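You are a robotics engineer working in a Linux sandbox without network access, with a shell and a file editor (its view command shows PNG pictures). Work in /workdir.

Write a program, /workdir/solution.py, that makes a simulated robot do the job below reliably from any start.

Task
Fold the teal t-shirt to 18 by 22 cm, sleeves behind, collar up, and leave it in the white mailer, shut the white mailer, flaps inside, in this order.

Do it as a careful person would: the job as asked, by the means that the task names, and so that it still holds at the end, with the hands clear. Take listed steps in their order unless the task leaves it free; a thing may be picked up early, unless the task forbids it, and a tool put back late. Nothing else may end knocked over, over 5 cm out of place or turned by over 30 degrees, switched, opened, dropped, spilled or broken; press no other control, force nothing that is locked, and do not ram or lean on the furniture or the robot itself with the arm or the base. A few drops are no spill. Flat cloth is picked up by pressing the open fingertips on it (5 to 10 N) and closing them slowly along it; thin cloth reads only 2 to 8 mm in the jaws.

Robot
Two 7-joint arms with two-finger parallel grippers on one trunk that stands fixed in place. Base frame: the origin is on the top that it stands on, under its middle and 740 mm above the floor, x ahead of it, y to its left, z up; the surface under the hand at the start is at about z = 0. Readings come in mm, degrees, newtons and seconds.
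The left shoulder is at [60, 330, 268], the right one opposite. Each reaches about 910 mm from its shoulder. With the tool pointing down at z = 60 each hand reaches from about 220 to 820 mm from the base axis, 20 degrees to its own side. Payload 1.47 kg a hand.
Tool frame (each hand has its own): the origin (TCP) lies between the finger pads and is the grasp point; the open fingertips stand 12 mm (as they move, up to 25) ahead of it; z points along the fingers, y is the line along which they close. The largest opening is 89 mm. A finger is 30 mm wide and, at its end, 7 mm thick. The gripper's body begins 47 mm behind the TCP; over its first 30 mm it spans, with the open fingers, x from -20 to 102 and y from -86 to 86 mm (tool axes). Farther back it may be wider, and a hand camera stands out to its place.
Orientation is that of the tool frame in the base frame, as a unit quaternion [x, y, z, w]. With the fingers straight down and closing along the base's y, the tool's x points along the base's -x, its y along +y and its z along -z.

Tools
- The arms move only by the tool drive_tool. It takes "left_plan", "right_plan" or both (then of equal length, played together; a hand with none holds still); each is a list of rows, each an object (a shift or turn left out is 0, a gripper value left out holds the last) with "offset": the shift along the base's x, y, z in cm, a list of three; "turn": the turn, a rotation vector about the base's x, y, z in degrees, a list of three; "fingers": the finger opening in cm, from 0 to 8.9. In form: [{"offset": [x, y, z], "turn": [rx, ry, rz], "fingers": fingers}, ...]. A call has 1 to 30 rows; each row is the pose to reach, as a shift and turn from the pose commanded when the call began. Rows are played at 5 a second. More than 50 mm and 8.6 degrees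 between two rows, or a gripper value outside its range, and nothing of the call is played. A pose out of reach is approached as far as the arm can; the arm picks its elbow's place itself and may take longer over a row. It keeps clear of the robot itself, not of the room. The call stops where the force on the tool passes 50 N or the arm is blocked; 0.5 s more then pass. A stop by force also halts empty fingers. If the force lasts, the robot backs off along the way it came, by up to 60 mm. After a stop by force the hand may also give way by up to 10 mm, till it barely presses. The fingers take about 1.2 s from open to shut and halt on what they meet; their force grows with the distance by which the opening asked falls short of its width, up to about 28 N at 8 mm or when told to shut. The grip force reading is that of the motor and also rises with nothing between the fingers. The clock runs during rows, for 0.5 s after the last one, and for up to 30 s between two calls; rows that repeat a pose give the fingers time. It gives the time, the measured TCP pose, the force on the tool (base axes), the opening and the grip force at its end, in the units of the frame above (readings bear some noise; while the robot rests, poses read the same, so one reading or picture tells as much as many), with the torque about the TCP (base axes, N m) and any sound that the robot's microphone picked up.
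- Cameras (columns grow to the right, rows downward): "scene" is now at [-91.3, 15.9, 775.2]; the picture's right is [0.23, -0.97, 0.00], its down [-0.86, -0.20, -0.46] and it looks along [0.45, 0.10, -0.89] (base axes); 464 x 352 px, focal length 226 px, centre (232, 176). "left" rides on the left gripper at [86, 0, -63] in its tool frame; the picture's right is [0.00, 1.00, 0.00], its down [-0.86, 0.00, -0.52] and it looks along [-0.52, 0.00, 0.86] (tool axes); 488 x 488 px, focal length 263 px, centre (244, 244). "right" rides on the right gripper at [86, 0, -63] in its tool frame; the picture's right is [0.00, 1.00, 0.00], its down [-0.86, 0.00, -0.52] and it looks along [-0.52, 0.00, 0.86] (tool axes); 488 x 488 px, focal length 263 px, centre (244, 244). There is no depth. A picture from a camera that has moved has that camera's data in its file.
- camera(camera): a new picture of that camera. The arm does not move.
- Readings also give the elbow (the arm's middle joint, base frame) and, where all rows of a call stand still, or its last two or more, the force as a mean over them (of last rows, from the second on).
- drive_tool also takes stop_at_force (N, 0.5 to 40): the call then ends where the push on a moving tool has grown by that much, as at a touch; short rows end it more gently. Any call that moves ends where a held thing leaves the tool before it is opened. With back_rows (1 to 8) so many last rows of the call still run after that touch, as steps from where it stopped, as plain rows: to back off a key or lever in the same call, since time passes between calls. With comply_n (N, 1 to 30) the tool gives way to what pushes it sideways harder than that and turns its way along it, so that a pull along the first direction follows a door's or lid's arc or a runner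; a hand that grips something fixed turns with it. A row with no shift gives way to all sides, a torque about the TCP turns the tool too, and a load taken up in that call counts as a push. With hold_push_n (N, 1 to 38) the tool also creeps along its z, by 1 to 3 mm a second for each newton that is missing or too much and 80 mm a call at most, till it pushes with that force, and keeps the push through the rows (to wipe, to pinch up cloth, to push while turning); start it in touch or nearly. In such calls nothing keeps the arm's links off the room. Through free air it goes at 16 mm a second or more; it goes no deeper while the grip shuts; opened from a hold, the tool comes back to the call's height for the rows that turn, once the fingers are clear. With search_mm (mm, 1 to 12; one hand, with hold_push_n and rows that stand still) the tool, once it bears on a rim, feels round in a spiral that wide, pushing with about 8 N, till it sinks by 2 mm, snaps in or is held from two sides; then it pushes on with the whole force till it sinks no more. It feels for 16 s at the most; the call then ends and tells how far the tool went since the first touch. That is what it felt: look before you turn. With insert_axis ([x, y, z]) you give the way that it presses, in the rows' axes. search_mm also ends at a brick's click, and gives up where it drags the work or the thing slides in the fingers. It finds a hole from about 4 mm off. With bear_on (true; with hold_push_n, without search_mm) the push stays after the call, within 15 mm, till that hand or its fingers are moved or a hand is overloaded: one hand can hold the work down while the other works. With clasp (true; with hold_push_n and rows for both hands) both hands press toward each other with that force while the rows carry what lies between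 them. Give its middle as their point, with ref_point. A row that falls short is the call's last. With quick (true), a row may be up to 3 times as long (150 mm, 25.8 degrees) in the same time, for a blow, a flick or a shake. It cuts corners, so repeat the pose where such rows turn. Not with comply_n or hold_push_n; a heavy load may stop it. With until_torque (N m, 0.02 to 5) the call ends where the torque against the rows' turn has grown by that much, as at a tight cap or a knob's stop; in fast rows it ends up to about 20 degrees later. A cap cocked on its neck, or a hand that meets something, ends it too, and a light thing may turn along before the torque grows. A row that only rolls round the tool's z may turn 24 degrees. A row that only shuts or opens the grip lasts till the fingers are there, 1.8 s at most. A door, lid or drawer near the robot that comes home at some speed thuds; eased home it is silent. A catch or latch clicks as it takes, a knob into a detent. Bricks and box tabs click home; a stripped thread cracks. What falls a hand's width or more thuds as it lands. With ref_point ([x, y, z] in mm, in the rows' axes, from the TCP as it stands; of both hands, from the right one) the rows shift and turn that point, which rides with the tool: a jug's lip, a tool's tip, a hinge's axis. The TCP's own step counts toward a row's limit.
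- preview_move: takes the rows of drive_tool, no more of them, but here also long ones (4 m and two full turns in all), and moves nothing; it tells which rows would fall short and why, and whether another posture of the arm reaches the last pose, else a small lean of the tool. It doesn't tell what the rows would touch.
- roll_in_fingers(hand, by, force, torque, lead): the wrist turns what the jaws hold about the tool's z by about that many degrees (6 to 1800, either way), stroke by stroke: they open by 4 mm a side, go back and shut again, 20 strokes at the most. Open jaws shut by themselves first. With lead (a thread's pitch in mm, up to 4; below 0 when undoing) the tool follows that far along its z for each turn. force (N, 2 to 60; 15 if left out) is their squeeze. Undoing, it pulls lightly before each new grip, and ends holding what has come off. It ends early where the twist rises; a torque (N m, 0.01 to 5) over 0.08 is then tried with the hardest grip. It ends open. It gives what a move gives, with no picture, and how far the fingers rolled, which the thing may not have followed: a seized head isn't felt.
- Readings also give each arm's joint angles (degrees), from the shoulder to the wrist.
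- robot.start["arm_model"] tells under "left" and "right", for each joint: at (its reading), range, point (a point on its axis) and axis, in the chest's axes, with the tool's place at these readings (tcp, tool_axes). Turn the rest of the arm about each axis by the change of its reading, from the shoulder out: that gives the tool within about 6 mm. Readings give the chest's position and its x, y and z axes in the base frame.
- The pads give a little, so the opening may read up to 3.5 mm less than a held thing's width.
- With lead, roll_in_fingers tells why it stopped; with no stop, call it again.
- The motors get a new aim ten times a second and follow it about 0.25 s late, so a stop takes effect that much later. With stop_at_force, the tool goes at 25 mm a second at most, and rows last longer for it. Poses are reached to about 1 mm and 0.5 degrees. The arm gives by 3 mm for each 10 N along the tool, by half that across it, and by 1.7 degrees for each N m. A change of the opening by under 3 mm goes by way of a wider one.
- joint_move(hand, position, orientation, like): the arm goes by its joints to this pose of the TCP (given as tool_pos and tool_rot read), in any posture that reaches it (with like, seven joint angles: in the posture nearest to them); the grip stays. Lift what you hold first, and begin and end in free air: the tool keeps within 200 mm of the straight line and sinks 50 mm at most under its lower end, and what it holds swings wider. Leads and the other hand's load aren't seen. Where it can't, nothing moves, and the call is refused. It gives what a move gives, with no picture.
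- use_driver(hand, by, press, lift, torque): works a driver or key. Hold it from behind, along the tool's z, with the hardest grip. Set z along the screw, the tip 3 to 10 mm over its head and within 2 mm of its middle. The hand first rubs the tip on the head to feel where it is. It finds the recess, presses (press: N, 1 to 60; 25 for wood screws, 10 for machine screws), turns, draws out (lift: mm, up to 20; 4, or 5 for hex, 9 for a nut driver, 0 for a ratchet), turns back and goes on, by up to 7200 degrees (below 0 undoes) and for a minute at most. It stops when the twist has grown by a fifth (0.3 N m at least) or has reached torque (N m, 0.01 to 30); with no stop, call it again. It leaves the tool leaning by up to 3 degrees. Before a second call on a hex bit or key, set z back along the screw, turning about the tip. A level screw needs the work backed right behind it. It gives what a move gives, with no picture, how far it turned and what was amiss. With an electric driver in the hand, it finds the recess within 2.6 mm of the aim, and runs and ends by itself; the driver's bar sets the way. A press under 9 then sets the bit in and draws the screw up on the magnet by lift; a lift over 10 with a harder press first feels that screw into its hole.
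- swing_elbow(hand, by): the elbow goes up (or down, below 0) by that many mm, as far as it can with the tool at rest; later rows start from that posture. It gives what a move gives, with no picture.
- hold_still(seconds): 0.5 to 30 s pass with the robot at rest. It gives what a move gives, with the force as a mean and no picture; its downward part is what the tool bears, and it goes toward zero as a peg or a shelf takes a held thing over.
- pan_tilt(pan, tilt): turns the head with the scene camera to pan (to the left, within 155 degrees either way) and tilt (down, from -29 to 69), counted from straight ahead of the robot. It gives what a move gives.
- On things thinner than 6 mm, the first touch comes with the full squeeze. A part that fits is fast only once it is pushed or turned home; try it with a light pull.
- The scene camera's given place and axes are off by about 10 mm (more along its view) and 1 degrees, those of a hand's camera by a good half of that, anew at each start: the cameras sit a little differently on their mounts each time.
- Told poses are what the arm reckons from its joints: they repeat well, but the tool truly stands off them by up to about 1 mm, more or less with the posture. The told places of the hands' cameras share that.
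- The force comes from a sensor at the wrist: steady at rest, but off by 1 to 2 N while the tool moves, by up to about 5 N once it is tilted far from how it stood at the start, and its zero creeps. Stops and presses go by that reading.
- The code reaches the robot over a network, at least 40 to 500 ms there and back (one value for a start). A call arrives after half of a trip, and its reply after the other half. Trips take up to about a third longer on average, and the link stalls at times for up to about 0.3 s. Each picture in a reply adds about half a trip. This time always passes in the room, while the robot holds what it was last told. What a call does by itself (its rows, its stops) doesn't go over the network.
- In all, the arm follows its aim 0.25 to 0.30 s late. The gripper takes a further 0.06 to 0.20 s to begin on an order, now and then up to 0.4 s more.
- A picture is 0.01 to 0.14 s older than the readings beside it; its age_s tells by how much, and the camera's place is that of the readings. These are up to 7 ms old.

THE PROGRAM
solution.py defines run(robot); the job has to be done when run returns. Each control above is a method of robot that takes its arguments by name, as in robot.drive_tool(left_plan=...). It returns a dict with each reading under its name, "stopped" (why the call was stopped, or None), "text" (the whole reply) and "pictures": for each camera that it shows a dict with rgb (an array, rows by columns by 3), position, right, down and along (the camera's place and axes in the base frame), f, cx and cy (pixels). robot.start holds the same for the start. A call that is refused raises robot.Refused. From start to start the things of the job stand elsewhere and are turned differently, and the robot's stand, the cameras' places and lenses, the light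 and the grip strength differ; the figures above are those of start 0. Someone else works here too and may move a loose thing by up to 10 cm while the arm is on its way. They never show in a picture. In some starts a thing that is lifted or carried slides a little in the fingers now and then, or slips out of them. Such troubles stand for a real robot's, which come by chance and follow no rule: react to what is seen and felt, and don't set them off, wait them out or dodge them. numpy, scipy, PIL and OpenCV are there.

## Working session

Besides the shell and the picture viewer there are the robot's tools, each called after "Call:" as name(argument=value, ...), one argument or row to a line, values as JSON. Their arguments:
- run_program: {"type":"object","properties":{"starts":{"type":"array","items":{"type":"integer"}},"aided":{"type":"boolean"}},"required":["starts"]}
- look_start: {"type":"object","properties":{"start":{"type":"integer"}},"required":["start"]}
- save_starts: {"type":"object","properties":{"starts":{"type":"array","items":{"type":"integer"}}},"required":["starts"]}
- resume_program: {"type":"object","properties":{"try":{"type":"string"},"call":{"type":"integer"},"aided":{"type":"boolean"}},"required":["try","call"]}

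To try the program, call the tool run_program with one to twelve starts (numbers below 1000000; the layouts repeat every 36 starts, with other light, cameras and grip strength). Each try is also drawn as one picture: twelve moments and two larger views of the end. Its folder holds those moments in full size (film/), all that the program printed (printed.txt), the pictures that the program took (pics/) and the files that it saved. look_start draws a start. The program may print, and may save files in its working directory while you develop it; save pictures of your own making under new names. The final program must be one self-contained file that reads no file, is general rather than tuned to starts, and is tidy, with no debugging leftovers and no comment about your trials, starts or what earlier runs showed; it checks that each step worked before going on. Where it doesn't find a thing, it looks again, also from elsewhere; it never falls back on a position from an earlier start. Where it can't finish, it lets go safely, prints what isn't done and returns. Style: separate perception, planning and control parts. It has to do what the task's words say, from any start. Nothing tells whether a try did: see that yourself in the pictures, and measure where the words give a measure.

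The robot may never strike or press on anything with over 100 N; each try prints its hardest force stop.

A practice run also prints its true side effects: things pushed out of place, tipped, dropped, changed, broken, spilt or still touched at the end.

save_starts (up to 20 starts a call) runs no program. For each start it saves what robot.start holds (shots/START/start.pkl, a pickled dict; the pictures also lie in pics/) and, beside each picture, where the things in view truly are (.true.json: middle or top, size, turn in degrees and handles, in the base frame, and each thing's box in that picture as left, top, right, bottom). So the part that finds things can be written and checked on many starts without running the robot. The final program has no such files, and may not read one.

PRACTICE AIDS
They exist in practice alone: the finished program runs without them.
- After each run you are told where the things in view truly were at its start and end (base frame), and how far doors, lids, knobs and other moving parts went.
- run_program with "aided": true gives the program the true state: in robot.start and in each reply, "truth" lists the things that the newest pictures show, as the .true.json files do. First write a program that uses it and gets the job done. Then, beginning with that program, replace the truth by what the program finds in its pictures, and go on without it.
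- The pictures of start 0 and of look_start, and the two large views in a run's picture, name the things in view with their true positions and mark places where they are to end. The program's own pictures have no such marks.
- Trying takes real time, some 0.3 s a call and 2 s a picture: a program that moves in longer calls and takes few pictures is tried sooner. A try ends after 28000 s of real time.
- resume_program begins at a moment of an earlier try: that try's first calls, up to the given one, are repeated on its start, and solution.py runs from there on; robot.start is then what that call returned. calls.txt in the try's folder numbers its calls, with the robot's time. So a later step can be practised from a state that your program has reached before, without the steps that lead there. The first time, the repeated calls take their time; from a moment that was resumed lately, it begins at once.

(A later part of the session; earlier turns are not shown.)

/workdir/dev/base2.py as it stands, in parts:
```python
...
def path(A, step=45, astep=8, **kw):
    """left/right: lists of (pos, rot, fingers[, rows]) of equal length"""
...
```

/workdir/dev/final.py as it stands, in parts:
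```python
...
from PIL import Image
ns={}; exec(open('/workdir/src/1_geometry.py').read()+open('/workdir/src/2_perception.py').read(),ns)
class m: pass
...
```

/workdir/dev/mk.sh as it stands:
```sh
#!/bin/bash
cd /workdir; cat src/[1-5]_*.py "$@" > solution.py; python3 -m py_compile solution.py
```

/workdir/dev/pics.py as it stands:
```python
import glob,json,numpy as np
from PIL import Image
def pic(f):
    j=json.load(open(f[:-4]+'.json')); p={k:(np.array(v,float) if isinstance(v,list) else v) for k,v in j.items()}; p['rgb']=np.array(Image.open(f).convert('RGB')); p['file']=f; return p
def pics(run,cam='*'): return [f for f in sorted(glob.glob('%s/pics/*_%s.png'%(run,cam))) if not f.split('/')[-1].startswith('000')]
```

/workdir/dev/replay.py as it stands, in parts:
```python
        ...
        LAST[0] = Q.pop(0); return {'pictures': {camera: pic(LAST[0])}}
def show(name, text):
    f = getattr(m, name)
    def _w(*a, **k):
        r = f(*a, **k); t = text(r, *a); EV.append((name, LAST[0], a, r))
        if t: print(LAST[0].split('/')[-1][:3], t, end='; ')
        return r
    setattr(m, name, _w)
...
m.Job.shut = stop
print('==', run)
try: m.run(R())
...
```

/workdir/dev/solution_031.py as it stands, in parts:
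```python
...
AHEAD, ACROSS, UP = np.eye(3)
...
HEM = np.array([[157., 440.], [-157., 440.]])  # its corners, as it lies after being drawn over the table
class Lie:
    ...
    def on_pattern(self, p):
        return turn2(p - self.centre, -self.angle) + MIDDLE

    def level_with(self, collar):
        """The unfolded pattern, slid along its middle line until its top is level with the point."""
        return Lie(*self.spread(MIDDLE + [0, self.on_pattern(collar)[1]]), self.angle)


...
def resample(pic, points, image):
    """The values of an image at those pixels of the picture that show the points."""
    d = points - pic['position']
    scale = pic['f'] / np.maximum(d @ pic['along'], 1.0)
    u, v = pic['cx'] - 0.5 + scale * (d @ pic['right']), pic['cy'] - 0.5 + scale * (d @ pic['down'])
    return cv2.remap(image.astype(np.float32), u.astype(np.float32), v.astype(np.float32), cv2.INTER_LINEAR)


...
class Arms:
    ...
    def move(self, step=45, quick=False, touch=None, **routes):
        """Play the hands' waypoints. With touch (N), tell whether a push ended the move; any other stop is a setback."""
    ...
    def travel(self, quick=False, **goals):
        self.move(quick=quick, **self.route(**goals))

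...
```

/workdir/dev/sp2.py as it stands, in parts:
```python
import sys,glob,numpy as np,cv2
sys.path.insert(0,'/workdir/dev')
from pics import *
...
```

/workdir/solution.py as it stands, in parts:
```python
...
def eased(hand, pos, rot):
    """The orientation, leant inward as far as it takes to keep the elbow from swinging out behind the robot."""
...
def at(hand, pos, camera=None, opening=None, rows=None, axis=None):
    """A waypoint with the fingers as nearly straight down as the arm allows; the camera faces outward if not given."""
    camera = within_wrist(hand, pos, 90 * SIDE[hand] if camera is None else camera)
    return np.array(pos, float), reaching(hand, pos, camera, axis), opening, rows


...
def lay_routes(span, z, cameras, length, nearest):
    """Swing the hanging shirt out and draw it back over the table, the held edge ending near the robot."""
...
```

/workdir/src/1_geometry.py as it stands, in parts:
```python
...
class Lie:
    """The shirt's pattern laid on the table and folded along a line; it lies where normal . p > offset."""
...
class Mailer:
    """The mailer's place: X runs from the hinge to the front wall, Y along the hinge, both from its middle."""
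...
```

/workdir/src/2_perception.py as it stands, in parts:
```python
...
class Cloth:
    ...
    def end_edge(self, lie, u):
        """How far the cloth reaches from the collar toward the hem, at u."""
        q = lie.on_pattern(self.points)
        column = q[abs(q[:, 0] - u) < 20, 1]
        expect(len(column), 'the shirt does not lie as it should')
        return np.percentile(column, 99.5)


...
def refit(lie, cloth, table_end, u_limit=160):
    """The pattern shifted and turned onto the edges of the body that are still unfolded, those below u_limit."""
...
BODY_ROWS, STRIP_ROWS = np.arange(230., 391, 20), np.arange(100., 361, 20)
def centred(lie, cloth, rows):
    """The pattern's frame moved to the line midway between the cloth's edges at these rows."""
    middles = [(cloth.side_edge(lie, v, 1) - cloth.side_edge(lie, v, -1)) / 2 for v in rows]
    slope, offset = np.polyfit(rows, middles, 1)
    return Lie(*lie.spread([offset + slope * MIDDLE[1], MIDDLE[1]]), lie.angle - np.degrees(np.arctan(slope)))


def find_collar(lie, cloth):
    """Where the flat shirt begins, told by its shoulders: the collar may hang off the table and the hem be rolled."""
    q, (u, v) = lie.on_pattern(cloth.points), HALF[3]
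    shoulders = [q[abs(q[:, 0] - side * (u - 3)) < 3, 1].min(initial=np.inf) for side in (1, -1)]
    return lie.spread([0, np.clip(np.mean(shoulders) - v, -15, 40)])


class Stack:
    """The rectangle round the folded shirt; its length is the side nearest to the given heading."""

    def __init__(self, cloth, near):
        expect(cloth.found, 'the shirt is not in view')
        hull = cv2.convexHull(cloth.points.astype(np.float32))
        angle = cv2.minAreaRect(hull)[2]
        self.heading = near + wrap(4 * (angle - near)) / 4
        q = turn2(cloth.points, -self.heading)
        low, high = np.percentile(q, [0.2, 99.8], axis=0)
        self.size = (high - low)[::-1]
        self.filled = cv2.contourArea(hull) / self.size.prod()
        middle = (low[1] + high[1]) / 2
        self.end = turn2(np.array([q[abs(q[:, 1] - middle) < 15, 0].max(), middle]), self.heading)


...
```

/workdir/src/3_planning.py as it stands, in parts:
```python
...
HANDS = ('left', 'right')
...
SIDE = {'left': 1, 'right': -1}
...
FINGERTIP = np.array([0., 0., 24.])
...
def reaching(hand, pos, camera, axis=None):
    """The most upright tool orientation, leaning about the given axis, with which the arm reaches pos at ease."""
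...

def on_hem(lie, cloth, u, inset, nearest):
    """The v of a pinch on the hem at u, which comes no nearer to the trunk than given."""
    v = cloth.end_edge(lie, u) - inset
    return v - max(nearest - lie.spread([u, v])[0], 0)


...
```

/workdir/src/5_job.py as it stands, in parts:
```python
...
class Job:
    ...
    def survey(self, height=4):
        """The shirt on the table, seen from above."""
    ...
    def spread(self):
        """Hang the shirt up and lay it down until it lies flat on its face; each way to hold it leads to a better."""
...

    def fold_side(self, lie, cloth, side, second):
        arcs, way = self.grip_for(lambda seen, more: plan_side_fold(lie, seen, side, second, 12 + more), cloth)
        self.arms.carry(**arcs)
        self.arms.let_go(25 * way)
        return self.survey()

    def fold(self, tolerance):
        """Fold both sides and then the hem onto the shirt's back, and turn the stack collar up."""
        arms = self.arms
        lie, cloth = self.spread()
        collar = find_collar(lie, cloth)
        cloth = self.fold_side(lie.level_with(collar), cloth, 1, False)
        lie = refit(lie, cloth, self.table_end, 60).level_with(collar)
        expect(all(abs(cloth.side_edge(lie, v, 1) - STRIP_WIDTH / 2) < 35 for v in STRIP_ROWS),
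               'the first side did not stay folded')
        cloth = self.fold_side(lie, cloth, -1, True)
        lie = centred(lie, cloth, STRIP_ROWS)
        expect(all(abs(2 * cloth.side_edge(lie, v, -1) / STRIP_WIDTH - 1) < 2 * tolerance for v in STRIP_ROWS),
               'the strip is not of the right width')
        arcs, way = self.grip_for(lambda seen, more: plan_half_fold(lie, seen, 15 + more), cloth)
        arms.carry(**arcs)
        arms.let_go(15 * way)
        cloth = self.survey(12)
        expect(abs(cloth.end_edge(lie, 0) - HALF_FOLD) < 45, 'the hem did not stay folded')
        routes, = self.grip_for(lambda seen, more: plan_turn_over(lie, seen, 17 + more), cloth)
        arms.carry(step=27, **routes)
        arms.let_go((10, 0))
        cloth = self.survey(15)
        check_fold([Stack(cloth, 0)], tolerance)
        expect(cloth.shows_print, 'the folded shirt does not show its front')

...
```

View /workdir/pics/m.png

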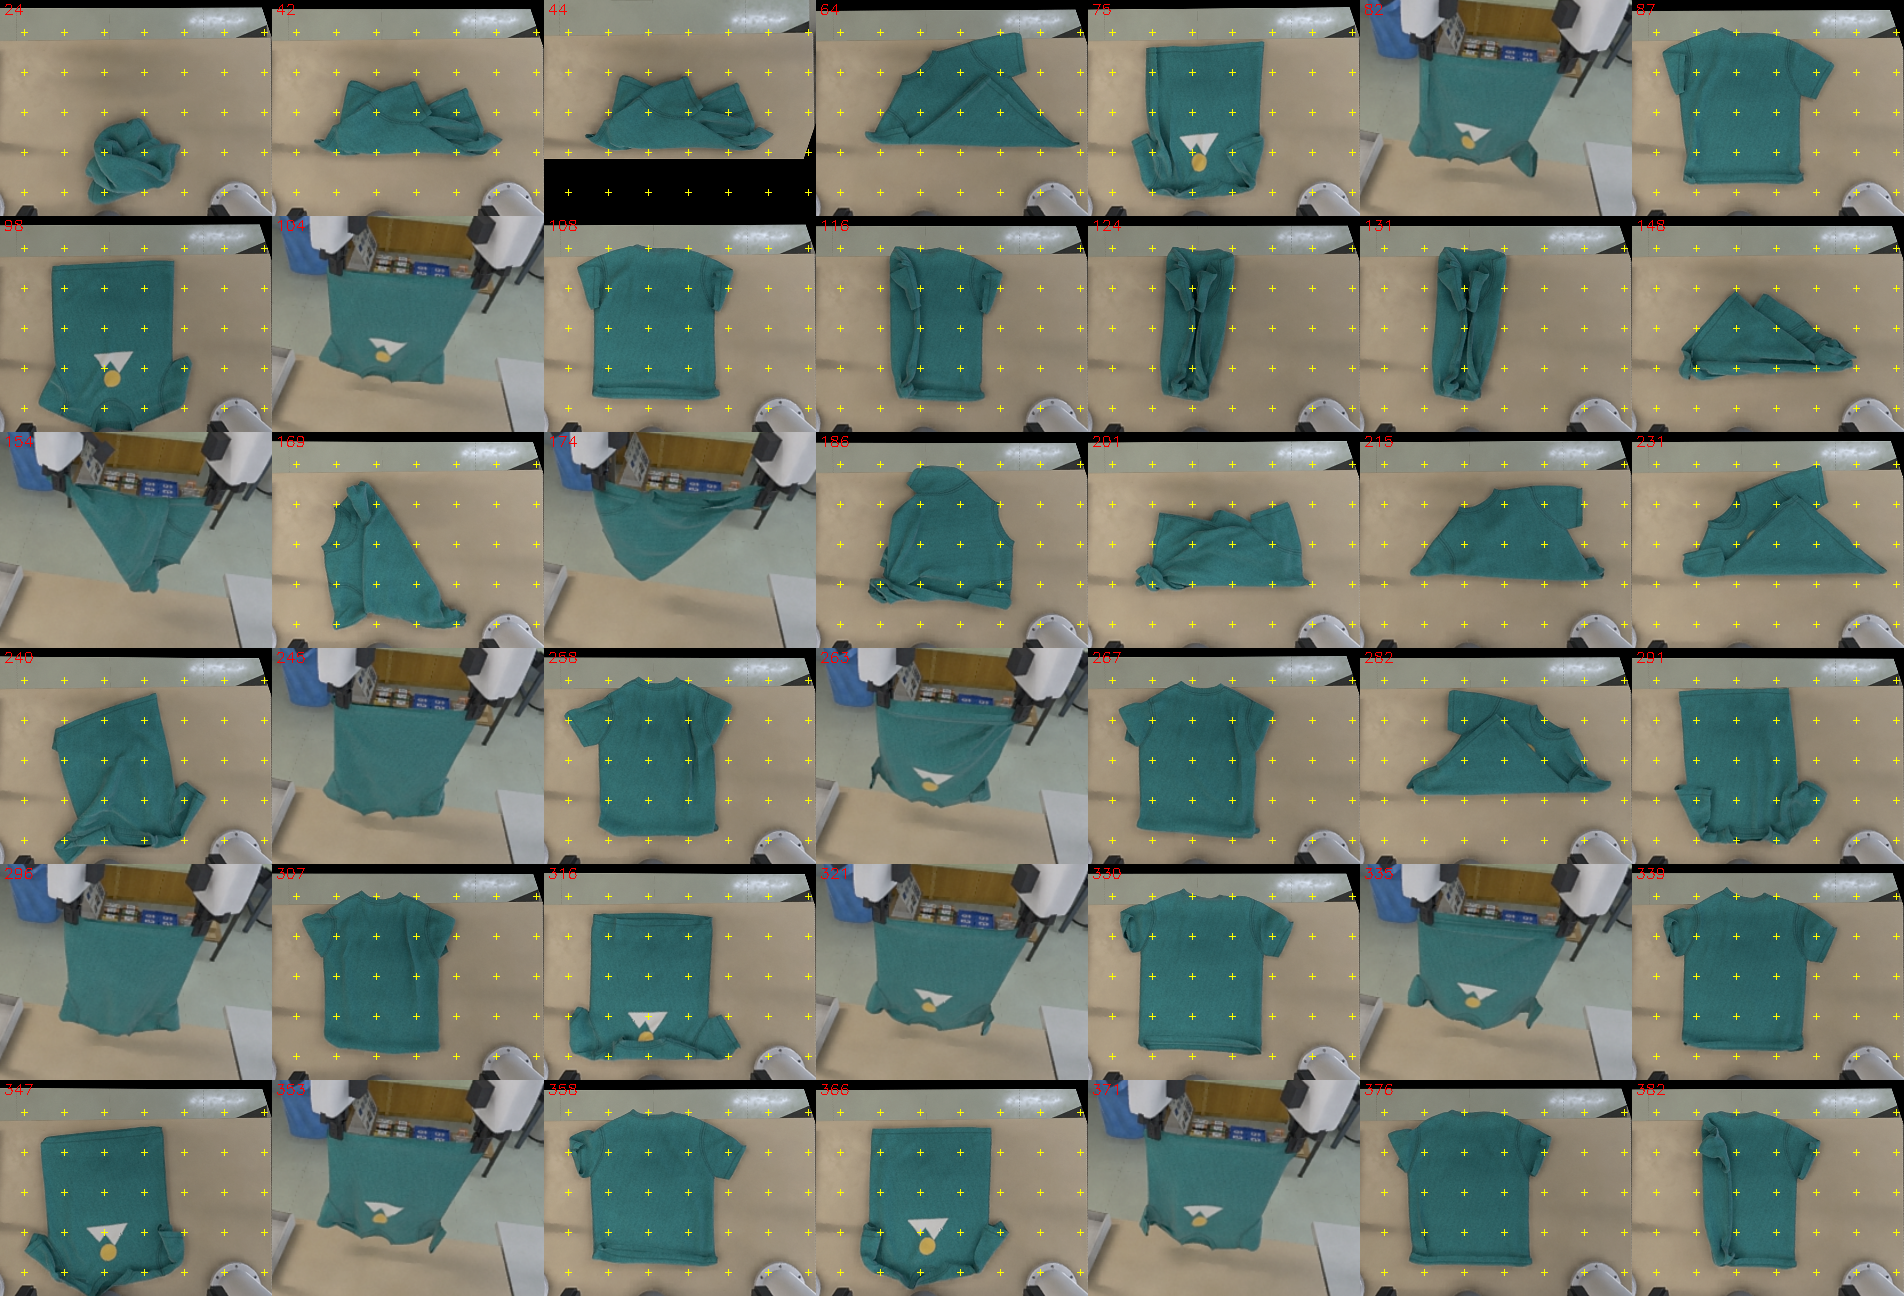

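```bash
cd /workdir && for d in runs/031_* runs/02[6789]_*; do a=$(stat -c %y $d/pics/000_scene.png 2>/dev/null| cut -c12-19); f=$(ls -t $d/pics/*.png | head -1); b=$(stat -c %y $f | cut -c12-19); echo $d $a $b $(wc -l < $d/calls.txt) $(stat -c %y $d/calls.txt | cut -c12-19); done; sed -n 45,60p runs/030_start17/calls.txt | cut -c1-150; sed -n 72,104p runs/031_start650000/calls.txt | cut -c1-120
```

```text
runs/031_start108 00:00:00 00:00:00 183 00:00:00
runs/031_start109 00:00:00 00:00:00 164 00:00:00
runs/031_start110 00:00:00 00:00:00 134 00:00:00
runs/031_start111 00:00:00 00:00:00 156 00:00:00
runs/031_start112 00:00:00 00:00:00 134 00:00:00
runs/031_start113 00:00:00 00:00:00 153 00:00:00
runs/031_start2024 00:00:00 00:00:00 134 00:00:00
runs/031_start31415 00:00:00 00:00:00 153 00:00:00
runs/031_start424242 00:00:00 00:00:00 164 00:00:00
runs/031_start650000 00:00:00 00:00:00 335 00:00:00
runs/031_start7001 00:00:00 00:00:00 153 00:00:00
runs/031_start99999 00:00:00 00:00:00 135 00:00:00
runs/026_start123456 00:00:00 89 00:00:00
runs/027_start38 00:00:00 71 00:00:00
runs/028_start123456 00:00:00 89 00:00:00
runs/029_start123456 00:00:00 91 00:00:00
45 113.1 s drive_tool
46 116.3 s drive_tool
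47 118.8 s drive_tool
48 121.4 s drive_tool
49 121.5 s camera
50 128.2 s drive_tool
51 130.7 s drive_tool
52 133.7 s drive_tool
53 135.9 s drive_tool
54 141.7 s drive_tool
55 141.8 s camera
56 146.4 s drive_tool
57 148.2 s drive_tool
58 151.2 s drive_tool
59 154.2 s drive_tool
60 157.6 s drive_tool
72 203.8 s joint_move
73 203.8 s camera
74 207.9 s drive_tool
75 213.6 s drive_tool
76 216.8 s drive_tool
77 218.4 s drive_tool
78 218.4 s camera
79 223.7 s drive_tool
80 226.1 s drive_tool
81 229.9 s drive_tool
82 230.0 s camera
83 234.1 s drive_tool
84 236.4 s drive_tool
85 239.5 s drive_tool
86 242.8 s drive_tool
87 245.4 s drive_tool
88 245.5 s camera
89 252.2 s drive_tool
90 254.4 s drive_tool
91 257.6 s drive_tool
92 260.0 s drive_tool
93 265.8 s drive_tool
94 267.6 s joint_move
95 267.7 s camera
96 270.8 s drive_tool
97 270.9 s camera
98 274.4 s drive_tool
99 274.5 s camera
100 280.5 s drive_tool
101 280.6 s camera
102 287.7 s drive_tool
103 288.9 s drive_tool
104 290.9 s drive_tool
```

```bash
cd /workdir && cat > dev/hem.py <<'EOF'
import sys,numpy as np,cv2
sys.path.insert(0,'/workdir/dev')
from pics import *
import importlib.util
spec = importlib.util.spec_from_file_location('sol', '/workdir/dev/solution_031.py'); m = importlib.util.module_from_spec(spec); spec.loader.exec_module(m)
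T=[]
for a in sys.argv[3:]:
    r,n=a.split(':'); p=pic('runs/%s/pics/%03d_right.png'%(r,int(n)))
    x,y=np.meshgrid(np.arange(250,70,-.8),np.arange(200,-220,-.8),indexing='ij')
    im=m.resample(p,np.dstack([x,y,0*x+4]),p['rgb']); im=np.clip(255*(im/170)**.8,0,255).astype(np.uint8)
    cv2.putText(im,a,(3,14),0,.5,(255,0,0),1); T.append(im)
c=int(sys.argv[2])
while len(T)%c: T.append(0*T[0])
Image.fromarray(np.vstack([np.hstack(T[i:i+c]) for i in range(0,len(T),c)])).save(sys.argv[1])
EOF
python3 dev/hem.py pics/m.png 3 031_start650000:87 031_start650000:108 031_start650000:116 031_start650000:124 031_start650000:376 031_start650000:382 030_start17:59 031_start108:120 031_start424242:99 031_start2024:61 030_start40:103 030_start9:177 031_start110:59 031_start112:61 031_start113:83
```

```text
(no output)
```

View /workdir/pics/m.png

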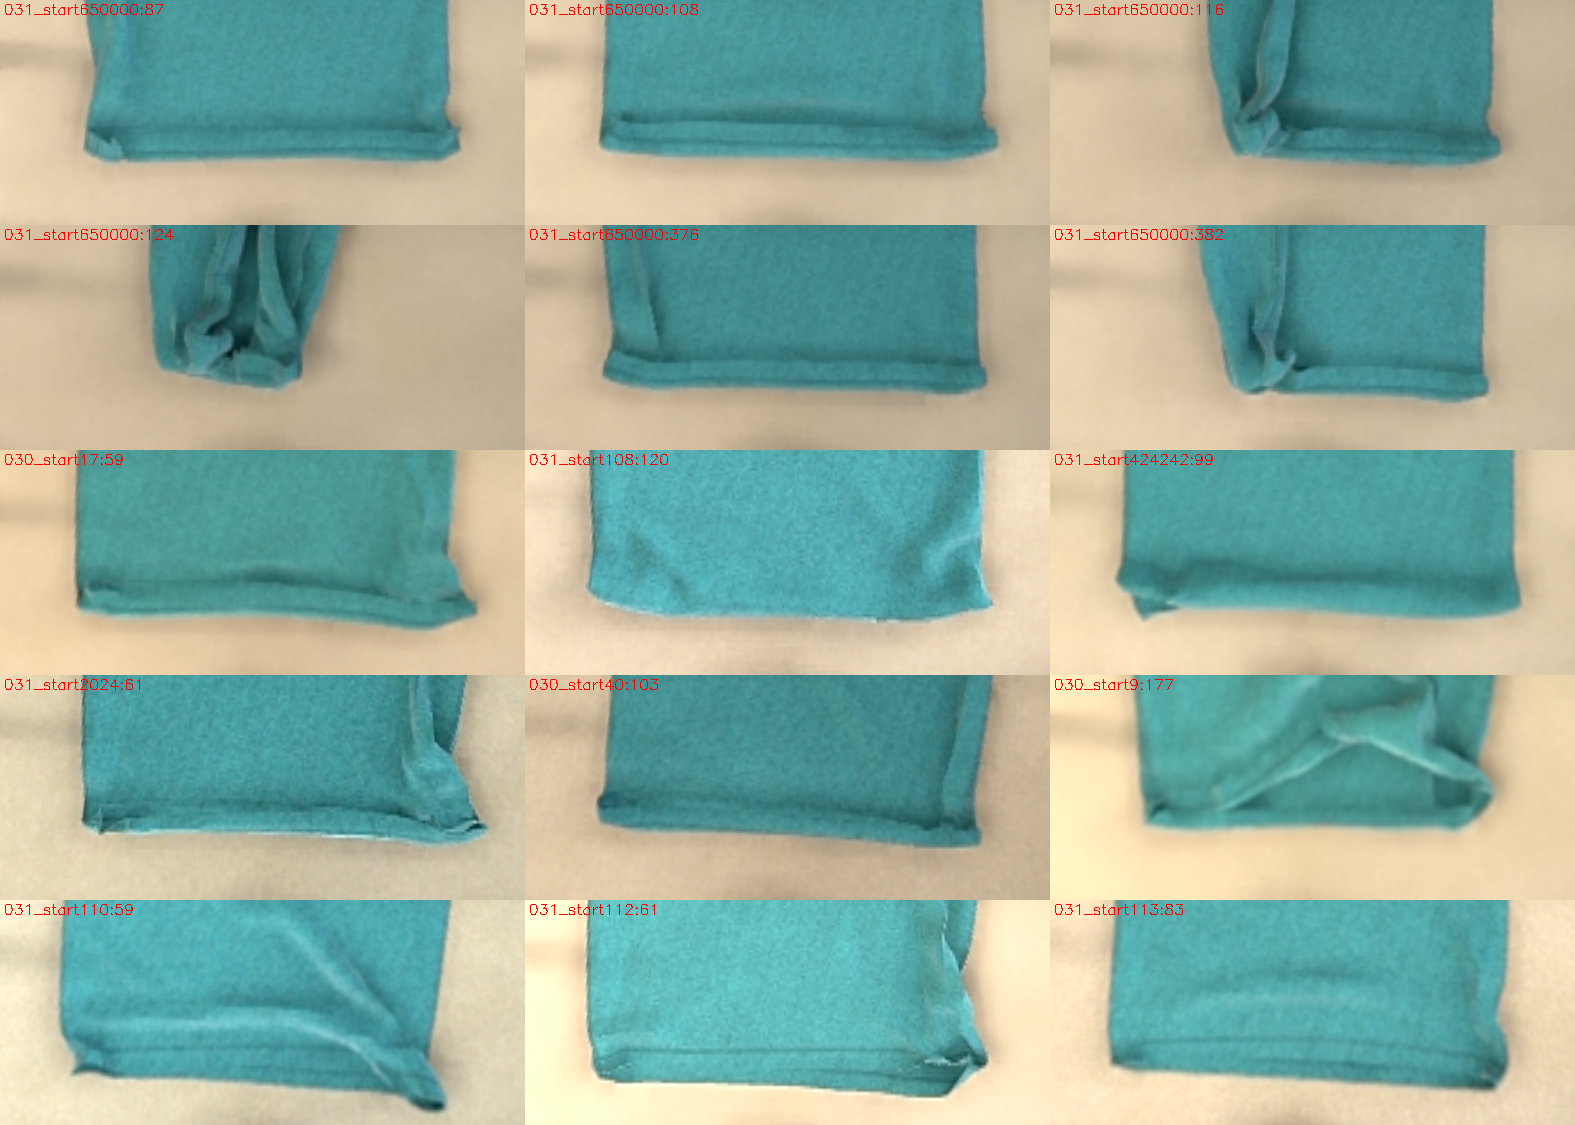

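```bash
cd /workdir && wc -l runs/030_*/calls.txt | tr '\n' ' '; python3 - <<'EOF'
import numpy as np, importlib.util
spec = importlib.util.spec_from_file_location('sol', '/workdir/solution.py'); m = importlib.util.module_from_spec(spec); spec.loader.exec_module(m)
np.set_printoptions(precision=1,suppress=True)
for span in (250,280):
  for cams in ({'left':70,'right':-70},{'left':-110,'right':110}):
    R=m.lay_routes(span,480,cams,420,155)
    for h in m.HANDS:
        pos,rot=R[h][-1][:2]
        for dx in (0,-25,-50):
            p=pos+[dx,0,0]; r=m.eased(h,p,rot); r2=m.eased(h,p,m.at(h,p,cams[h],axis=m.ACROSS)[1])
            tips=p+r.apply([[sx*15,sy*25,23] for sy in (1,-1) for sx in (1,-1)])
            print(span,cams[h],h,p,'z',r.apply(m.UP)*10,r2.apply(m.UP)*10,'tips x',tips[:,0],'z',tips[:,2])
EOF
```

```text
  177 runs/030_start1000/calls.txt   134 runs/030_start17/calls.txt   251 runs/030_start25/calls.txt   164 runs/030_start37/calls.txt   244 runs/030_start40/calls.txt   135 runs/030_start43/calls.txt   296 runs/030_start54321/calls.txt   135 runs/030_start72/calls.txt   134 runs/030_start74/calls.txt   228 runs/030_start75/calls.txt    67 runs/030_start888888/calls.txt   225 runs/030_start9/calls.txt  2190 total 250 70 left [155. 110.  38.] z [ -0.4   0.  -10. ] [ -0.4   0.  -10. ] tips x [182.6 172.3 135.7 125.4] z [13.8 14.2 15.8 16.3]
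250 70 left [130. 110.  38.] z [ -0.4   0.  -10. ] [-1.3  0.  -9.9] tips x [157.6 147.3 110.7 100.4] z [13.8 14.2 15.8 16.3]
250 70 left [105. 110.  38.] z [ -0.4   0.  -10. ] [-2.2  0.  -9.8] tips x [132.6 122.3  85.7  75.4] z [13.8 14.2 15.8 16.3]
250 -70 right [ 155. -140.   38.] z [-2.2  0.  -9.8] [-2.2  0.  -9.8] tips x [132.1 122.1 178.  167.9] z [19.5 21.7  9.4 11.6]
250 -70 right [ 130. -140.   38.] z [-2.2  0.  -9.8] [-3.   0.  -9.5] tips x [107.1  97.1 153.  142.9] z [19.5 21.7  9.4 11.6]
250 -70 right [ 105. -140.   38.] z [-2.2  0.  -9.8] [-4.2  0.  -9.1] tips x [ 82.1  72.1 128.  117.9] z [19.5 21.7  9.4 11.6]
250 -110 left [155. 110.  38.] z [ -0.4   0.  -10. ] [ -0.4   0.  -10. ] tips x [125.4 135.7 172.3 182.6] z [16.3 15.8 14.2 13.8]
250 -110 left [130. 110.  38.] z [ -0.4   0.  -10. ] [-1.3  0.  -9.9] tips x [100.4 110.7 147.3 157.6] z [16.3 15.8 14.2 13.8]
250 -110 left [105. 110.  38.] z [ -0.4   0.  -10. ] [-2.2  0.  -9.8] tips x [ 75.4  85.7 122.3 132.6] z [16.3 15.8 14.2 13.8]
250 110 right [ 155. -140.   38.] z [-2.2  0.  -9.8] [-2.2  0.  -9.8] tips x [167.9 178.  122.1 132.1] z [11.6  9.4 21.7 19.5]
250 110 right [ 130. -140.   38.] z [-2.2  0.  -9.8] [-3.   0.  -9.5] tips x [142.9 153.   97.1 107.1] z [11.6  9.4 21.7 19.5]
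250 110 right [ 105. -140.   38.] z [-2.2  0.  -9.8] [-4.2  0.  -9.1] tips x [117.9 128.   72.1  82.1] z [11.6  9.4 21.7 19.5]
280 70 left [155. 122.  38.] z [-1.3 -0.  -9.9] [-1.3 -0.  -9.9] tips x [180.4 170.2 133.8 123.6] z [11.5 12.8 17.6 18.9]
280 70 left [130. 122.  38.] z [-1.3 -0.  -9.9] [-2.2  0.  -9.8] tips x [155.4 145.2 108.8  98.6] z [11.5 12.8 17.6 18.9]
280 70 left [105. 122.  38.] z [-1.3 -0.  -9.9] [-3.  -0.  -9.5] tips x [130.4 120.2  83.8  73.6] z [11.5 12.8 17.6 18.9]
280 -70 right [ 155. -158.   38.] z [-3.   0.  -9.5] [-3.   0.  -9.5] tips x [130.6 120.8 175.4 165.6] z [21.6 24.7  7.5 10.5]
280 -70 right [ 130. -158.   38.] z [-3.   0.  -9.5] [-3.8  0.  -9.2] tips x [105.6  95.8 150.4 140.6] z [21.6 24.7  7.5 10.5]
280 -70 right [ 105. -158.   38.] z [-3.   0.  -9.5] [-5.   0.  -8.7] tips x [ 80.6  70.8 125.4 115.6] z [21.6 24.7  7.5 10.5]
280 -110 left [155. 122.  38.] z [-1.3  0.  -9.9] [-1.3  0.  -9.9] tips x [123.6 133.8 170.2 180.4] z [18.9 17.6 12.8 11.5]
280 -110 left [130. 122.  38.] z [-1.3  0.  -9.9] [-2.2  0.  -9.8] tips x [ 98.6 108.8 145.2 155.4] z [18.9 17.6 12.8 11.5]
280 -110 left [105. 122.  38.] z [-1.3  0.  -9.9] [-3.  -0.  -9.5] tips x [ 73.6  83.8 120.2 130.4] z [18.9 17.6 12.8 11.5]
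280 110 right [ 155. -158.   38.] z [-3.   0.  -9.5] [-3.   0.  -9.5] tips x [165.6 175.4 120.8 130.6] z [10.5  7.5 24.7 21.6]
280 110 right [ 130. -158.   38.] z [-3.   0.  -9.5] [-3.8  0.  -9.2] tips x [140.6 150.4  95.8 105.6] z [10.5  7.5 24.7 21.6]
280 110 right [ 105. -158.   38.] z [-3.   0.  -9.5] [-5.   0.  -8.7] tips x [115.6 125.4  70.8  80.6] z [10.5  7.5 24.7 21.6]
```

```bash
cd /workdir && python3 - <<'EOF'
def sub(f,a,b):
    s=open(f).read(); assert s.count(a)==1,(f,a,s.count(a)); open(f,'w').write(s.replace(a,b))
sub('src/2_perception.py','''class Stack:
''','''def hem_turned_up(lie, cloth):
    """Whether the flat shirt falls short of its length."""
    lie = lie.level_with(find_collar(lie, cloth))
    return np.mean([cloth.end_edge(lie, u) for u in (-110, 110)]) < HEM[0, 1] - 22


class Stack:
''')
sub('src/3_planning.py','''def on_hem(lie, cloth, u, inset, nearest):
''','''def hem_stroke(hand, lie, cloth):
    """Waypoints that stroke a turned-up hem out flat with the shut fingertips."""
    u, route = SIDE[hand] * 100, []
    for beyond, z in STROKE:
        x, y = lie.spread([u, cloth.end_edge(lie, u) + beyond])
        tip = np.array([max(x, 100), y, z])
        rot = reaching(hand, tip + FINGERTIP, 70 * SIDE[hand], ACROSS)
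        route.append((tip - rot.apply(FINGERTIP), rot, 0))
    return route


STROKE = (-55, 90), (-55, 8), (-15, 8), (25, 8), (25, 30), (0, 100)


def on_hem(lie, cloth, u, inset, nearest):
''')
sub('src/5_job.py','''    def fold_side(self, lie, cloth, side, second):
''','''    def smooth_hem(self, lie, cloth):
        """Stroke the hem out while it lies turned up; gives the lie and the cloth as they are then."""
        for _ in range(2):
            if not hem_turned_up(lie, cloth):
                break
            strokes = {hand: hem_stroke(hand, lie, cloth) for hand in HANDS}
            self.arms.travel(**{hand: strokes[hand][0] for hand in HANDS})
            self.arms.move(step=20, **strokes)
            cloth = self.survey()
            lie = centred(refit(lie, cloth, self.table_end), cloth, BODY_ROWS)
        return lie, cloth

    def fold_side(self, lie, cloth, side, second):
''')
sub('src/5_job.py','lie, cloth = self.spread()','lie, cloth = self.smooth_hem(*self.spread())')
EOF
dev/mk.sh; cat > /tmp/len.py <<'EOF'
import sys
src=open('/workdir/dev/replay.py').read()
src=src.replace("print('==', run)","""def fc(self, tol, _f=m.Job.fold):
    sp=self.spread
    def s2():
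        lie,c=sp(); l=lie.level_with(FC(lie,c)); print('\\\\nLEN',run,LAST[0][-13:-10],[round(c.end_edge(l,u)) for u in (-110,0,110)],'dv %.0f'%lie.on_pattern(FC(lie,c))[1],'hem x %.0f'%lie.spread([0,c.end_edge(lie,0)])[0],'err',self.camera_error,'lie',lie.centre.round(),round(lie.angle)); return lie,c
    self.spread=s2
    try: return _f(self,tol)
    finally: del self.spread
m.Job.fold=fc
""").replace("def show(name","FC=m.find_collar\ndef show(name")
exec(src)
EOF
(for d in runs/031_*; do python3 /tmp/len.py dev/solution_031.py $d | grep LEN; done > /tmp/a.txt &  for d in runs/030_*; do python3 /tmp/len.py dev/solution_030.py $d | grep LEN; done > /tmp/b.txt; wait); cat /tmp/a.txt /tmp/b.txt
```

```text
025 tips; 047 hem; 061 [no miss 3408/800 a87 hem [124 -11]]; 061 shoulders; 074 tips; 090 shoulders; 101 hem; 107 SWAP; 120 [OK miss 1008/1800 a89 hem [113 -11]]; \nLEN runs/031_start108 120 [411, 409, 407] dv 28 hem x 116 err [4.  4.5 0. ] lie [348. -14.] 90
024 tips; 045 tips; 067 shoulders; 077 hem; 083 SWAP; 097 [OK miss 384/1300 a88 hem [122  -1]]; \nLEN runs/031_start109 097 [423, 414, 420] dv 20 hem x 128 err [0.  1.5 0. ] lie [357.  -8.] 90
024 tips; 045 hem; 059 [OK miss 48/800 a84 hem [101   1]]; \nLEN runs/031_start110 059 [427, 429, 435] dv 7 hem x 105 err [4.  6.5 0. ] lie [335. -21.] 84
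024 tips; 046 tips; 066 shoulders; 078 hem; 090 [OK miss 0/1300 a89 hem [106 -20]]; \nLEN runs/031_start111 090 [448, 443, 440] dv -5 hem x 108 err [-6.5  1.   0. ] lie [341. -20.] 91
024 tips; 046 hem; 061 [OK miss 0/800 a87 hem [101   1]]; \nLEN runs/031_start112 061 [444, 439, 440] dv -2 hem x 105 err [2. 2. 0.] lie [336. -11.] 88
024 tips; 046 hem; 061 [no miss 816/800 a87 hem [115  -5]]; 061 shoulders; 071 hem; 083 [OK miss 0/1300 a87 hem [102 -11]]; \nLEN runs/031_start113 083 [443, 443, 443] dv -4 hem x 104 err [6.5 8.5 0. ] lie [337. -23.] 87
024 tips; 046 hem; 061 [OK miss 176/800 a88 hem [119  -9]]; \nLEN runs/031_start2024 061 [419, 417, 421] dv 20 hem x 123 err [ 4.5 -7.   0. ] lie [354. -17.] 87
024 tips; 047 hem; 061 [no miss 1568/800 a90 hem [104  -7]]; 061 shoulders; 072 hem; 084 [OK miss 320/1300 a87 hem [111 -11]]; \nLEN runs/031_start31415 084 [424, 418, 419] dv 18 hem x 115 err [-1.5  4.5  0. ] lie [346. -23.] 87
025 tips; 047 tips; 069 shoulders; 079 hem; 085 SWAP; 099 [OK miss 1120/1300 a89 hem [118 -11]]; \nLEN runs/031_start424242 099 [411, 404, 403] dv 32 hem x 122 err [ 3.5 -0.5  0. ] lie [353. -13.] 90
024 tips; 044 tips; 064 shoulders; 075 hem; 087 [no miss 2368/1300 a89 hem [131   0]]; 087 shoulders; 098 hem; 108 [OK miss 480/1800 a89 hem [132 -15]]; \nLEN runs/031_start650000 108 [400, 398, 396] dv 40 hem x 134 err [-6.5 -1.   0. ] lie [367. -13.] 90
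330 hem; 339 [OK miss 544/550 a89 hem [124 -17]]; \nLEN runs/031_start650000 339 [400, 402, 402] dv 35 hem x 127 err [-6.5 -1.   0. ] lie [359. -23.] 87
024 tips; 046 hem; 059 [no miss 2448/800 a91 hem [113 -18]]; 059 shoulders; 070 hem; 082 [OK miss 0/1300 a90 hem [102 -22]]; \nLEN runs/031_start7001 082 [451, 446, 445] dv -8 hem x 104 err [9.  6.5 0. ] lie [337. -22.] 90
025 tips; 048 hem; 062 [OK miss 64/800 a88 hem [107  -7]]; \nLEN runs/031_start99999 062 [432, 432, 440] dv 4 hem x 111 err [-0.5 -6.5  0. ] lie [342. -17.] 86
023 tips; 045 tips; 067 tips; 084 shoulders; 095 hem; 101 SWAP; 114 [OK miss 96/3000 a90 hem [ 97 -14]]; \nLEN runs/030_start1000 114 [422, 430, 432] dv 9 hem x 98 err [2.  4.5 0. ] lie [332. -15.] 89
023 tips; 044 hem; 059 [OK miss 544/1800 a88 hem [127  -7]]; \nLEN runs/030_start17 059 [411, 404, 406] dv 32 hem x 131 err [-9. -2.  0.] lie [361. -14.] 88
023 tips; 044 hem; 060 [OK miss 496/1800 a86 hem [108   0]]; \nLEN runs/030_start25 060 [434, 429, 423] dv 9 hem x 110 err [0. 3. 0.] lie [343. -14.] 90
099 tips; 113 tips; 129 tips; 143 tips; 155 tips; 171 tips; 190 hem; 200 [OK miss 16/3800 a88 hem [106 -21]]; \nLEN runs/030_start25 200 [430, 437, 443] dv 2 hem x 107 err [0. 3. 0.] lie [341. -30.] 86
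023 tips; 045 tips; 067 shoulders; 078 hem; 084 SWAP; 098 [OK miss 576/2600 a90 hem [108 -11]]; \nLEN runs/030_start37 098 [430, 421, 412] dv 17 hem x 110 err [ 2.  -1.5  0. ] lie [343.  -8.] 93
023 tips; 045 tips; 065 tips; 083 shoulders; 093 hem; 103 [OK miss 208/3000 a87 hem [124 -17]]; \nLEN runs/030_start40 103 [410, 410, 415] dv 27 hem x 128 err [-2.5  2.   0. ] lie [359. -30.] 86
139 tips; 154 tips; 170 shoulders; 179 hem; 189 [OK miss 16/2600 a87 hem [125 -10]]; \nLEN runs/030_start40 189 [412, 416, 424] dv 20 hem x 129 err [-2.5  2.   0. ] lie [360. -25.] 86
023 tips; 044 hem; 059 [OK miss 208/1800 a89 hem [106  -9]]; \nLEN runs/030_start43 059 [420, 430, 435] dv 9 hem x 108 err [-1.5 -2.5  0. ] lie [341. -16.] 86
023 tips; 044 tips; 064 tips; 082 hem; 093 [no miss 8800/2600 a87 hem [115  -5]]; 093 hem; 099 SWAP; 112 [no miss 576/3000 a87 hem [90  5] print]; 112 shoulders; 122 hem; 132 [no miss 0/3800 a88 hem [123 -21] print]; 132 shoulders; 142 hem; 147 SWAP; 159 [OK miss 4320/4600 a102 hem [109 -58]]; \nLEN runs/030_start54321 159 [418, 409, 410] dv 26 hem x 110 err [-3.5  0.   0. ] lie [340. -19.] 89
022 tips; 044 hem; 058 [OK miss 320/1800 a88 hem [111  -3]]; \nLEN runs/030_start72 058 [436, 436, 439] dv 2 hem x 113 err [ 1. -4.  0.] lie [346.  -9.] 87
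023 tips; 044 hem; 060 [OK miss 0/1800 a86 hem [103  -1]]; \nLEN runs/030_start74 060 [440, 436, 434] dv 1 hem x 106 err [ 1.  -2.5  0. ] lie [338. -17.] 87
023 tips; 045 hem; 060 [no miss 2240/1800 a88 hem [125  -9]]; 060 shoulders; 071 hem; 083 [OK miss 0/2600 a85 hem [102 -10]]; \nLEN runs/030_start75 083 [439, 437, 436] dv 0 hem x 104 err [-3.  -2.5  0. ] lie [336. -29.] 86
177 tips; 192 hem; 201 [OK miss 64/1800 a87 hem [106  -8]]; \nLEN runs/030_start75 201 [436, 437, 435] dv 2 hem x 107 err [-3.  -2.5  0. ] lie [340. -19.] 86
023 tips; 045 hem; 060 [OK miss 1264/1800 a89 hem [114  -9]]; \nLEN runs/030_start9 060 [418, 424, 433] dv 14 hem x 117 err [-2.   0.5  0. ] lie [349. -12.] 86
151 tips; 167 hem; 177 [OK miss 1360/1800 a91 hem [132 -23]]; \nLEN runs/030_start9 177 [408, 411, 415] dv 26 hem x 135 err [-2.   0.5  0. ] lie [367. -15.] 88
```

```bash
cd /workdir && cat > dev/y3.py <<'EOF'


def run(robot):
    job = Job(robot)
    job.mailer = job.parking = Mailer(365, 445, -5)
    job.camera_error = np.array([-9., -2, 0])
    cloth = job.survey()
    lie = centred(refit(Lie(361, -14, 88), cloth, job.table_end), cloth, BODY_ROWS)
    def tell():
        l = lie.level_with(find_collar(lie, cloth))
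        print([round(cloth.end_edge(l, u)) for u in (-110, 0, 110)], 'hem x', lie.spread([0, cloth.end_edge(lie, 0)]).round(), lie.angle)
    tell()
    lie, cloth = job.smooth_hem(lie, cloth)
    tell()
EOF
dev/mk.sh dev/y3.py; sed -n 52,57p runs/030_start17/calls.txt
```

```text
52 133.7 s drive_tool
53 135.9 s drive_tool
54 141.7 s drive_tool
55 141.8 s camera
56 146.4 s drive_tool
57 148.2 s drive_tool
```

Call:
resume_program(
  try="030_start17",
  call=55,
)

```text
start 17: the program crashed; ended at 144 s after 2 calls; force stops 0; side effects: none; picture: runs/032_start17/film.png
truly, at the start (base frame, mm): white mailer inside top [316.0, 380.0, 3.0], turned 90.0 degrees; teal t-shirt middle [178.0, -54.0, 26.0], its own corners (two of the hem, then the upper outer ends) [[160.0, -46.0, 1.0], [194.0, -105.0, 1.0], [216.0, -141.0, 5.0], [112.0, 19.0, 1.0]], the middle of its top edge [178.0, -169.0, 1.0], 24% lying open; white mailer middle [320.0, 380.0, 2.0], turned 90.0 degrees; white mailer tuck flap middle [206.0, 380.0, 310.0], turned to 0.0 degrees (shut 90.0, open 0.0); white mailer right wall top middle [320.0, 520.0, 60.0], turned to 89.6 degrees (shut 90.0, open 0.0); white mailer lid middle [206.0, 380.0, 172.0], turned to -0.0 degrees (shut 90.0, open 0.0); white mailer right inner wall middle [320.0, 516.0, 31.0], turned to 89.7 degrees (shut 90.0, open 0.0); white mailer right outer wall middle [320.0, 523.0, 31.0], turned to 89.5 degrees (shut 90.0, open 0.0); white mailer front wall middle [434.0, 380.0, 30.0], turned to 90.0 degrees (shut 90.0, open 0.0); white mailer back wall middle [206.0, 380.0, 31.0], turned to 90.0 degrees (shut 90.0, open 0.0); pencil tin middle [345.0, 710.0, 8.0], turned 86.0 degrees; white mailer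 left lid wing middle [206.0, 226.0, 180.0], turned to -0.0 degrees (shut 90.0, open 0.0); white mailer left wall top middle [320.0, 240.0, 60.0], turned to 89.6 degrees (shut 90.0, open 0.0); cable box middle [265.0, 710.0, 9.0], turned 90.0 degrees; white mailer left outer wall middle [320.0, 236.0, 31.0], turned to 89.5 degrees (shut 90.0, open 0.0); white mailer left inner wall middle [320.0, 244.0, 31.0], turned to 89.7 degrees (shut 90.0, open 0.0)
truly, at the end (base frame, mm): white mailer inside top [361.0, 452.0, 3.0], turned 85.0 degrees; teal t-shirt middle [325.0, -5.0, 9.0], its own corners (two of the hem, then the upper outer ends) [[122.0, 5.0, 25.0], [125.0, 6.0, 25.0], [457.0, 25.0, 36.0], [452.0, -12.0, 26.0]], the middle of its top edge [511.0, -18.0, -13.0], 42% lying open; white mailer middle [365.0, 452.0, 2.0], turned 85.0 degrees; white mailer left lid wing middle [238.0, 308.0, 180.0], turned to -0.0 degrees (shut 90.0, open 0.0); white mailer tuck flap middle [249.0, 461.0, 310.0], turned to -0.0 degrees (shut 90.0, open 0.0); white mailer left wall top middle [353.0, 312.0, 60.0], turned to 89.6 degrees (shut 90.0, open 0.0); white mailer left outer wall middle [353.0, 309.0, 31.0], turned to 89.5 degrees (shut 90.0, open 0.0); white mailer left inner wall middle [353.0, 316.0, 31.0], turned to 89.7 degrees (shut 90.0, open 0.0); white mailer lid middle [250.0, 461.0, 172.0], turned to -0.4 degrees (shut 90.0, open 0.0); white mailer front wall middle [478.0, 442.0, 30.0], turned to 89.9 degrees (shut 90.0, open 0.0); white mailer back wall middle [251.0, 461.0, 31.0], turned to 90.0 degrees (shut 90.0, open 0.0); white mailer right lid wing middle [263.0, 615.0, 180.0], turned to -0.0 degrees (shut 90.0, open 0.0); white mailer right wall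 top middle [376.0, 591.0, 60.0], turned to 89.6 degrees (shut 90.0, open 0.0); white mailer right inner wall middle [376.0, 588.0, 31.0], turned to 89.7 degrees (shut 90.0, open 0.0)
truly, parts that move: white mailer tuck flap turns from 90 (shut) to 0 (open) degrees: 0 at the start, 0 to 0 on the way, -0 at the end; white mailer right wall top turns from 90 (shut) to 0 (open) degrees: 89.6 at the start, 89.6 to 89.6 on the way, 89.6 at the end; white mailer lid turns from 90 (shut) to 0 (open) degrees: -0 at the start, -0.4 to -0 on the way, -0.4 at the end; white mailer right inner wall turns from 90 (shut) to 0 (open) degrees: 89.7 at the start, 89.7 to 89.7 on the way, 89.7 at the end; white mailer right outer wall turns from 90 (shut) to 0 (open) degrees: 89.5 at the start, 89.5 to 89.5 on the way, 89.5 at the end; white mailer front wall turns from 90 (shut) to 0 (open) degrees: 90 at the start, 89.9 to 90 on the way, 89.9 at the end; white mailer back wall turns from 90 (shut) to 0 (open) degrees: 90 at the start, 90 to 90 on the way, 90 at the end; white mailer left lid wing turns from 90 (shut) to 0 (open) degrees: -0 at the start, -0 to -0 on the way, -0 at the end
Traceback (most recent call last):
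  File "solution.py", line 1531, in run
    tell()
    ~~~~^^
  File "solution.py", line 1530, in tell
    print([round(cloth.end_edge(l, u)) for u in (-110, 0, 110)], 'hem x', lie.spread([0, cloth.end_edge(lie, 0)]).round(), lie.angle)
                 ~~~~~~~~~~~~~~^^^^^^
  File "solution.py", line 257, in end_edge
    expect(len(column), 'the shirt does not lie as it should')
    ~~~~~~^^^^^^^^^^^^^^^^^^^^^^^^^^^^^^^^^^^^^^^^^^^^^^^^^^^^
  File "solution.py", line 27, in expect
    raise Setback(trouble)
<run_path>.Setback: the shirt does not lie as it should
```

```bash
cd /workdir && ls runs | tail -3 && grep -n camera runs/030_start17/calls.txt | head -14 | tr '\n' ';'; echo; ls runs/030_start17/pics/*.png | head -18 | xargs -n1 basename | tr '\n' ' '; echo; grep camera runs/031_start650000/calls.txt | head -22 | tr '\n' ';'; echo; ls runs/031_start650000/pics/*.png | head -25 | xargs -n1 basename | tr '\n' ' '; echo; diff <(cat src/[1-5]_*.py) dev/solution_031.py
```

```text
031_start7001
031_start99999
032_start17
5:5 10.2 s camera;7:7 13.2 s camera;8:8 13.9 s camera;12:12 19.9 s camera;16:16 25.1 s camera;18:18 29.0 s camera;23:23 46.7 s camera;31:31 68.8 s camera;33:33 73.6 s camera;39:39 92.8 s camera;43:43 103.5 s camera;49:49 121.5 s camera;55:55 141.8 s camera;61:61 157.6 s camera;
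000_left.png 000_right.png 000_scene.png 006_left.png 009_left.png 010_right.png 015_right.png 020_left.png 023_right.png 030_right.png 042_right.png 044_right.png 053_scene.png 059_right.png 067_right.png 075_right.png 083_right.png 091_right.png 
5 10.9 s camera;7 15.7 s camera;8 18.2 s camera;12 24.0 s camera;16 29.8 s camera;18 35.5 s camera;23 53.1 s camera;31 72.1 s camera;33 76.8 s camera;39 98.5 s camera;47 122.7 s camera;55 148.8 s camera;60 163.4 s camera;64 174.0 s camera;73 203.8 s camera;78 218.4 s camera;82 230.0 s camera;88 245.5 s camera;95 267.7 s camera;97 270.9 s camera;99 274.5 s camera;101 280.6 s camera;
000_left.png 000_right.png 000_scene.png 007_left.png 009_left.png 010_right.png 016_right.png 021_left.png 024_right.png 031_right.png 042_right.png 044_right.png 053_right.png 064_right.png 075_right.png 082_scene.png 087_right.png 098_right.png 104_scene.png 108_right.png 116_right.png 124_right.png 126_left.png 129_left.png 131_right.png 
367,372d366
< def hem_turned_up(lie, cloth):
<     """Whether the flat shirt falls short of its length."""
<     lie = lie.level_with(find_collar(lie, cloth))
<     return np.mean([cloth.end_edge(lie, u) for u in (-110, 110)]) < HEM[0, 1] - 22
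< 
< 
761,774d754
< def hem_stroke(hand, lie, cloth):
<     """Waypoints that stroke a turned-up hem out flat with the shut fingertips."""
<     u, route = SIDE[hand] * 100, []
<     for beyond, z in STROKE:
<         x, y = lie.spread([u, cloth.end_edge(lie, u) + beyond])
<         tip = np.array([max(x, 100), y, z])
<         rot = reaching(hand, tip + FINGERTIP, 70 * SIDE[hand], ACROSS)
<         route.append((tip - rot.apply(FINGERTIP), rot, 0))
<     return route
< 
< 
< STROKE = (-55, 90), (-55, 8), (-15, 8), (25, 8), (25, 30), (0, 100)
< 
< 
1298,1309d1277
<     def smooth_hem(self, lie, cloth):
<         """Stroke the hem out while it lies turned up; gives the lie and the cloth as they are then."""
<         for _ in range(2):
<             if not hem_turned_up(lie, cloth):
<                 break
<             strokes = {hand: hem_stroke(hand, lie, cloth) for hand in HANDS}
<             self.arms.travel(**{hand: strokes[hand][0] for hand in HANDS})
<             self.arms.move(step=20, **strokes)
<             cloth = self.survey()
<             lie = centred(refit(lie, cloth, self.table_end), cloth, BODY_ROWS)
<         return lie, cloth
< 
1319c1287
<         lie, cloth = self.smooth_hem(*self.spread())
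---
>         lie, cloth = self.spread()
```

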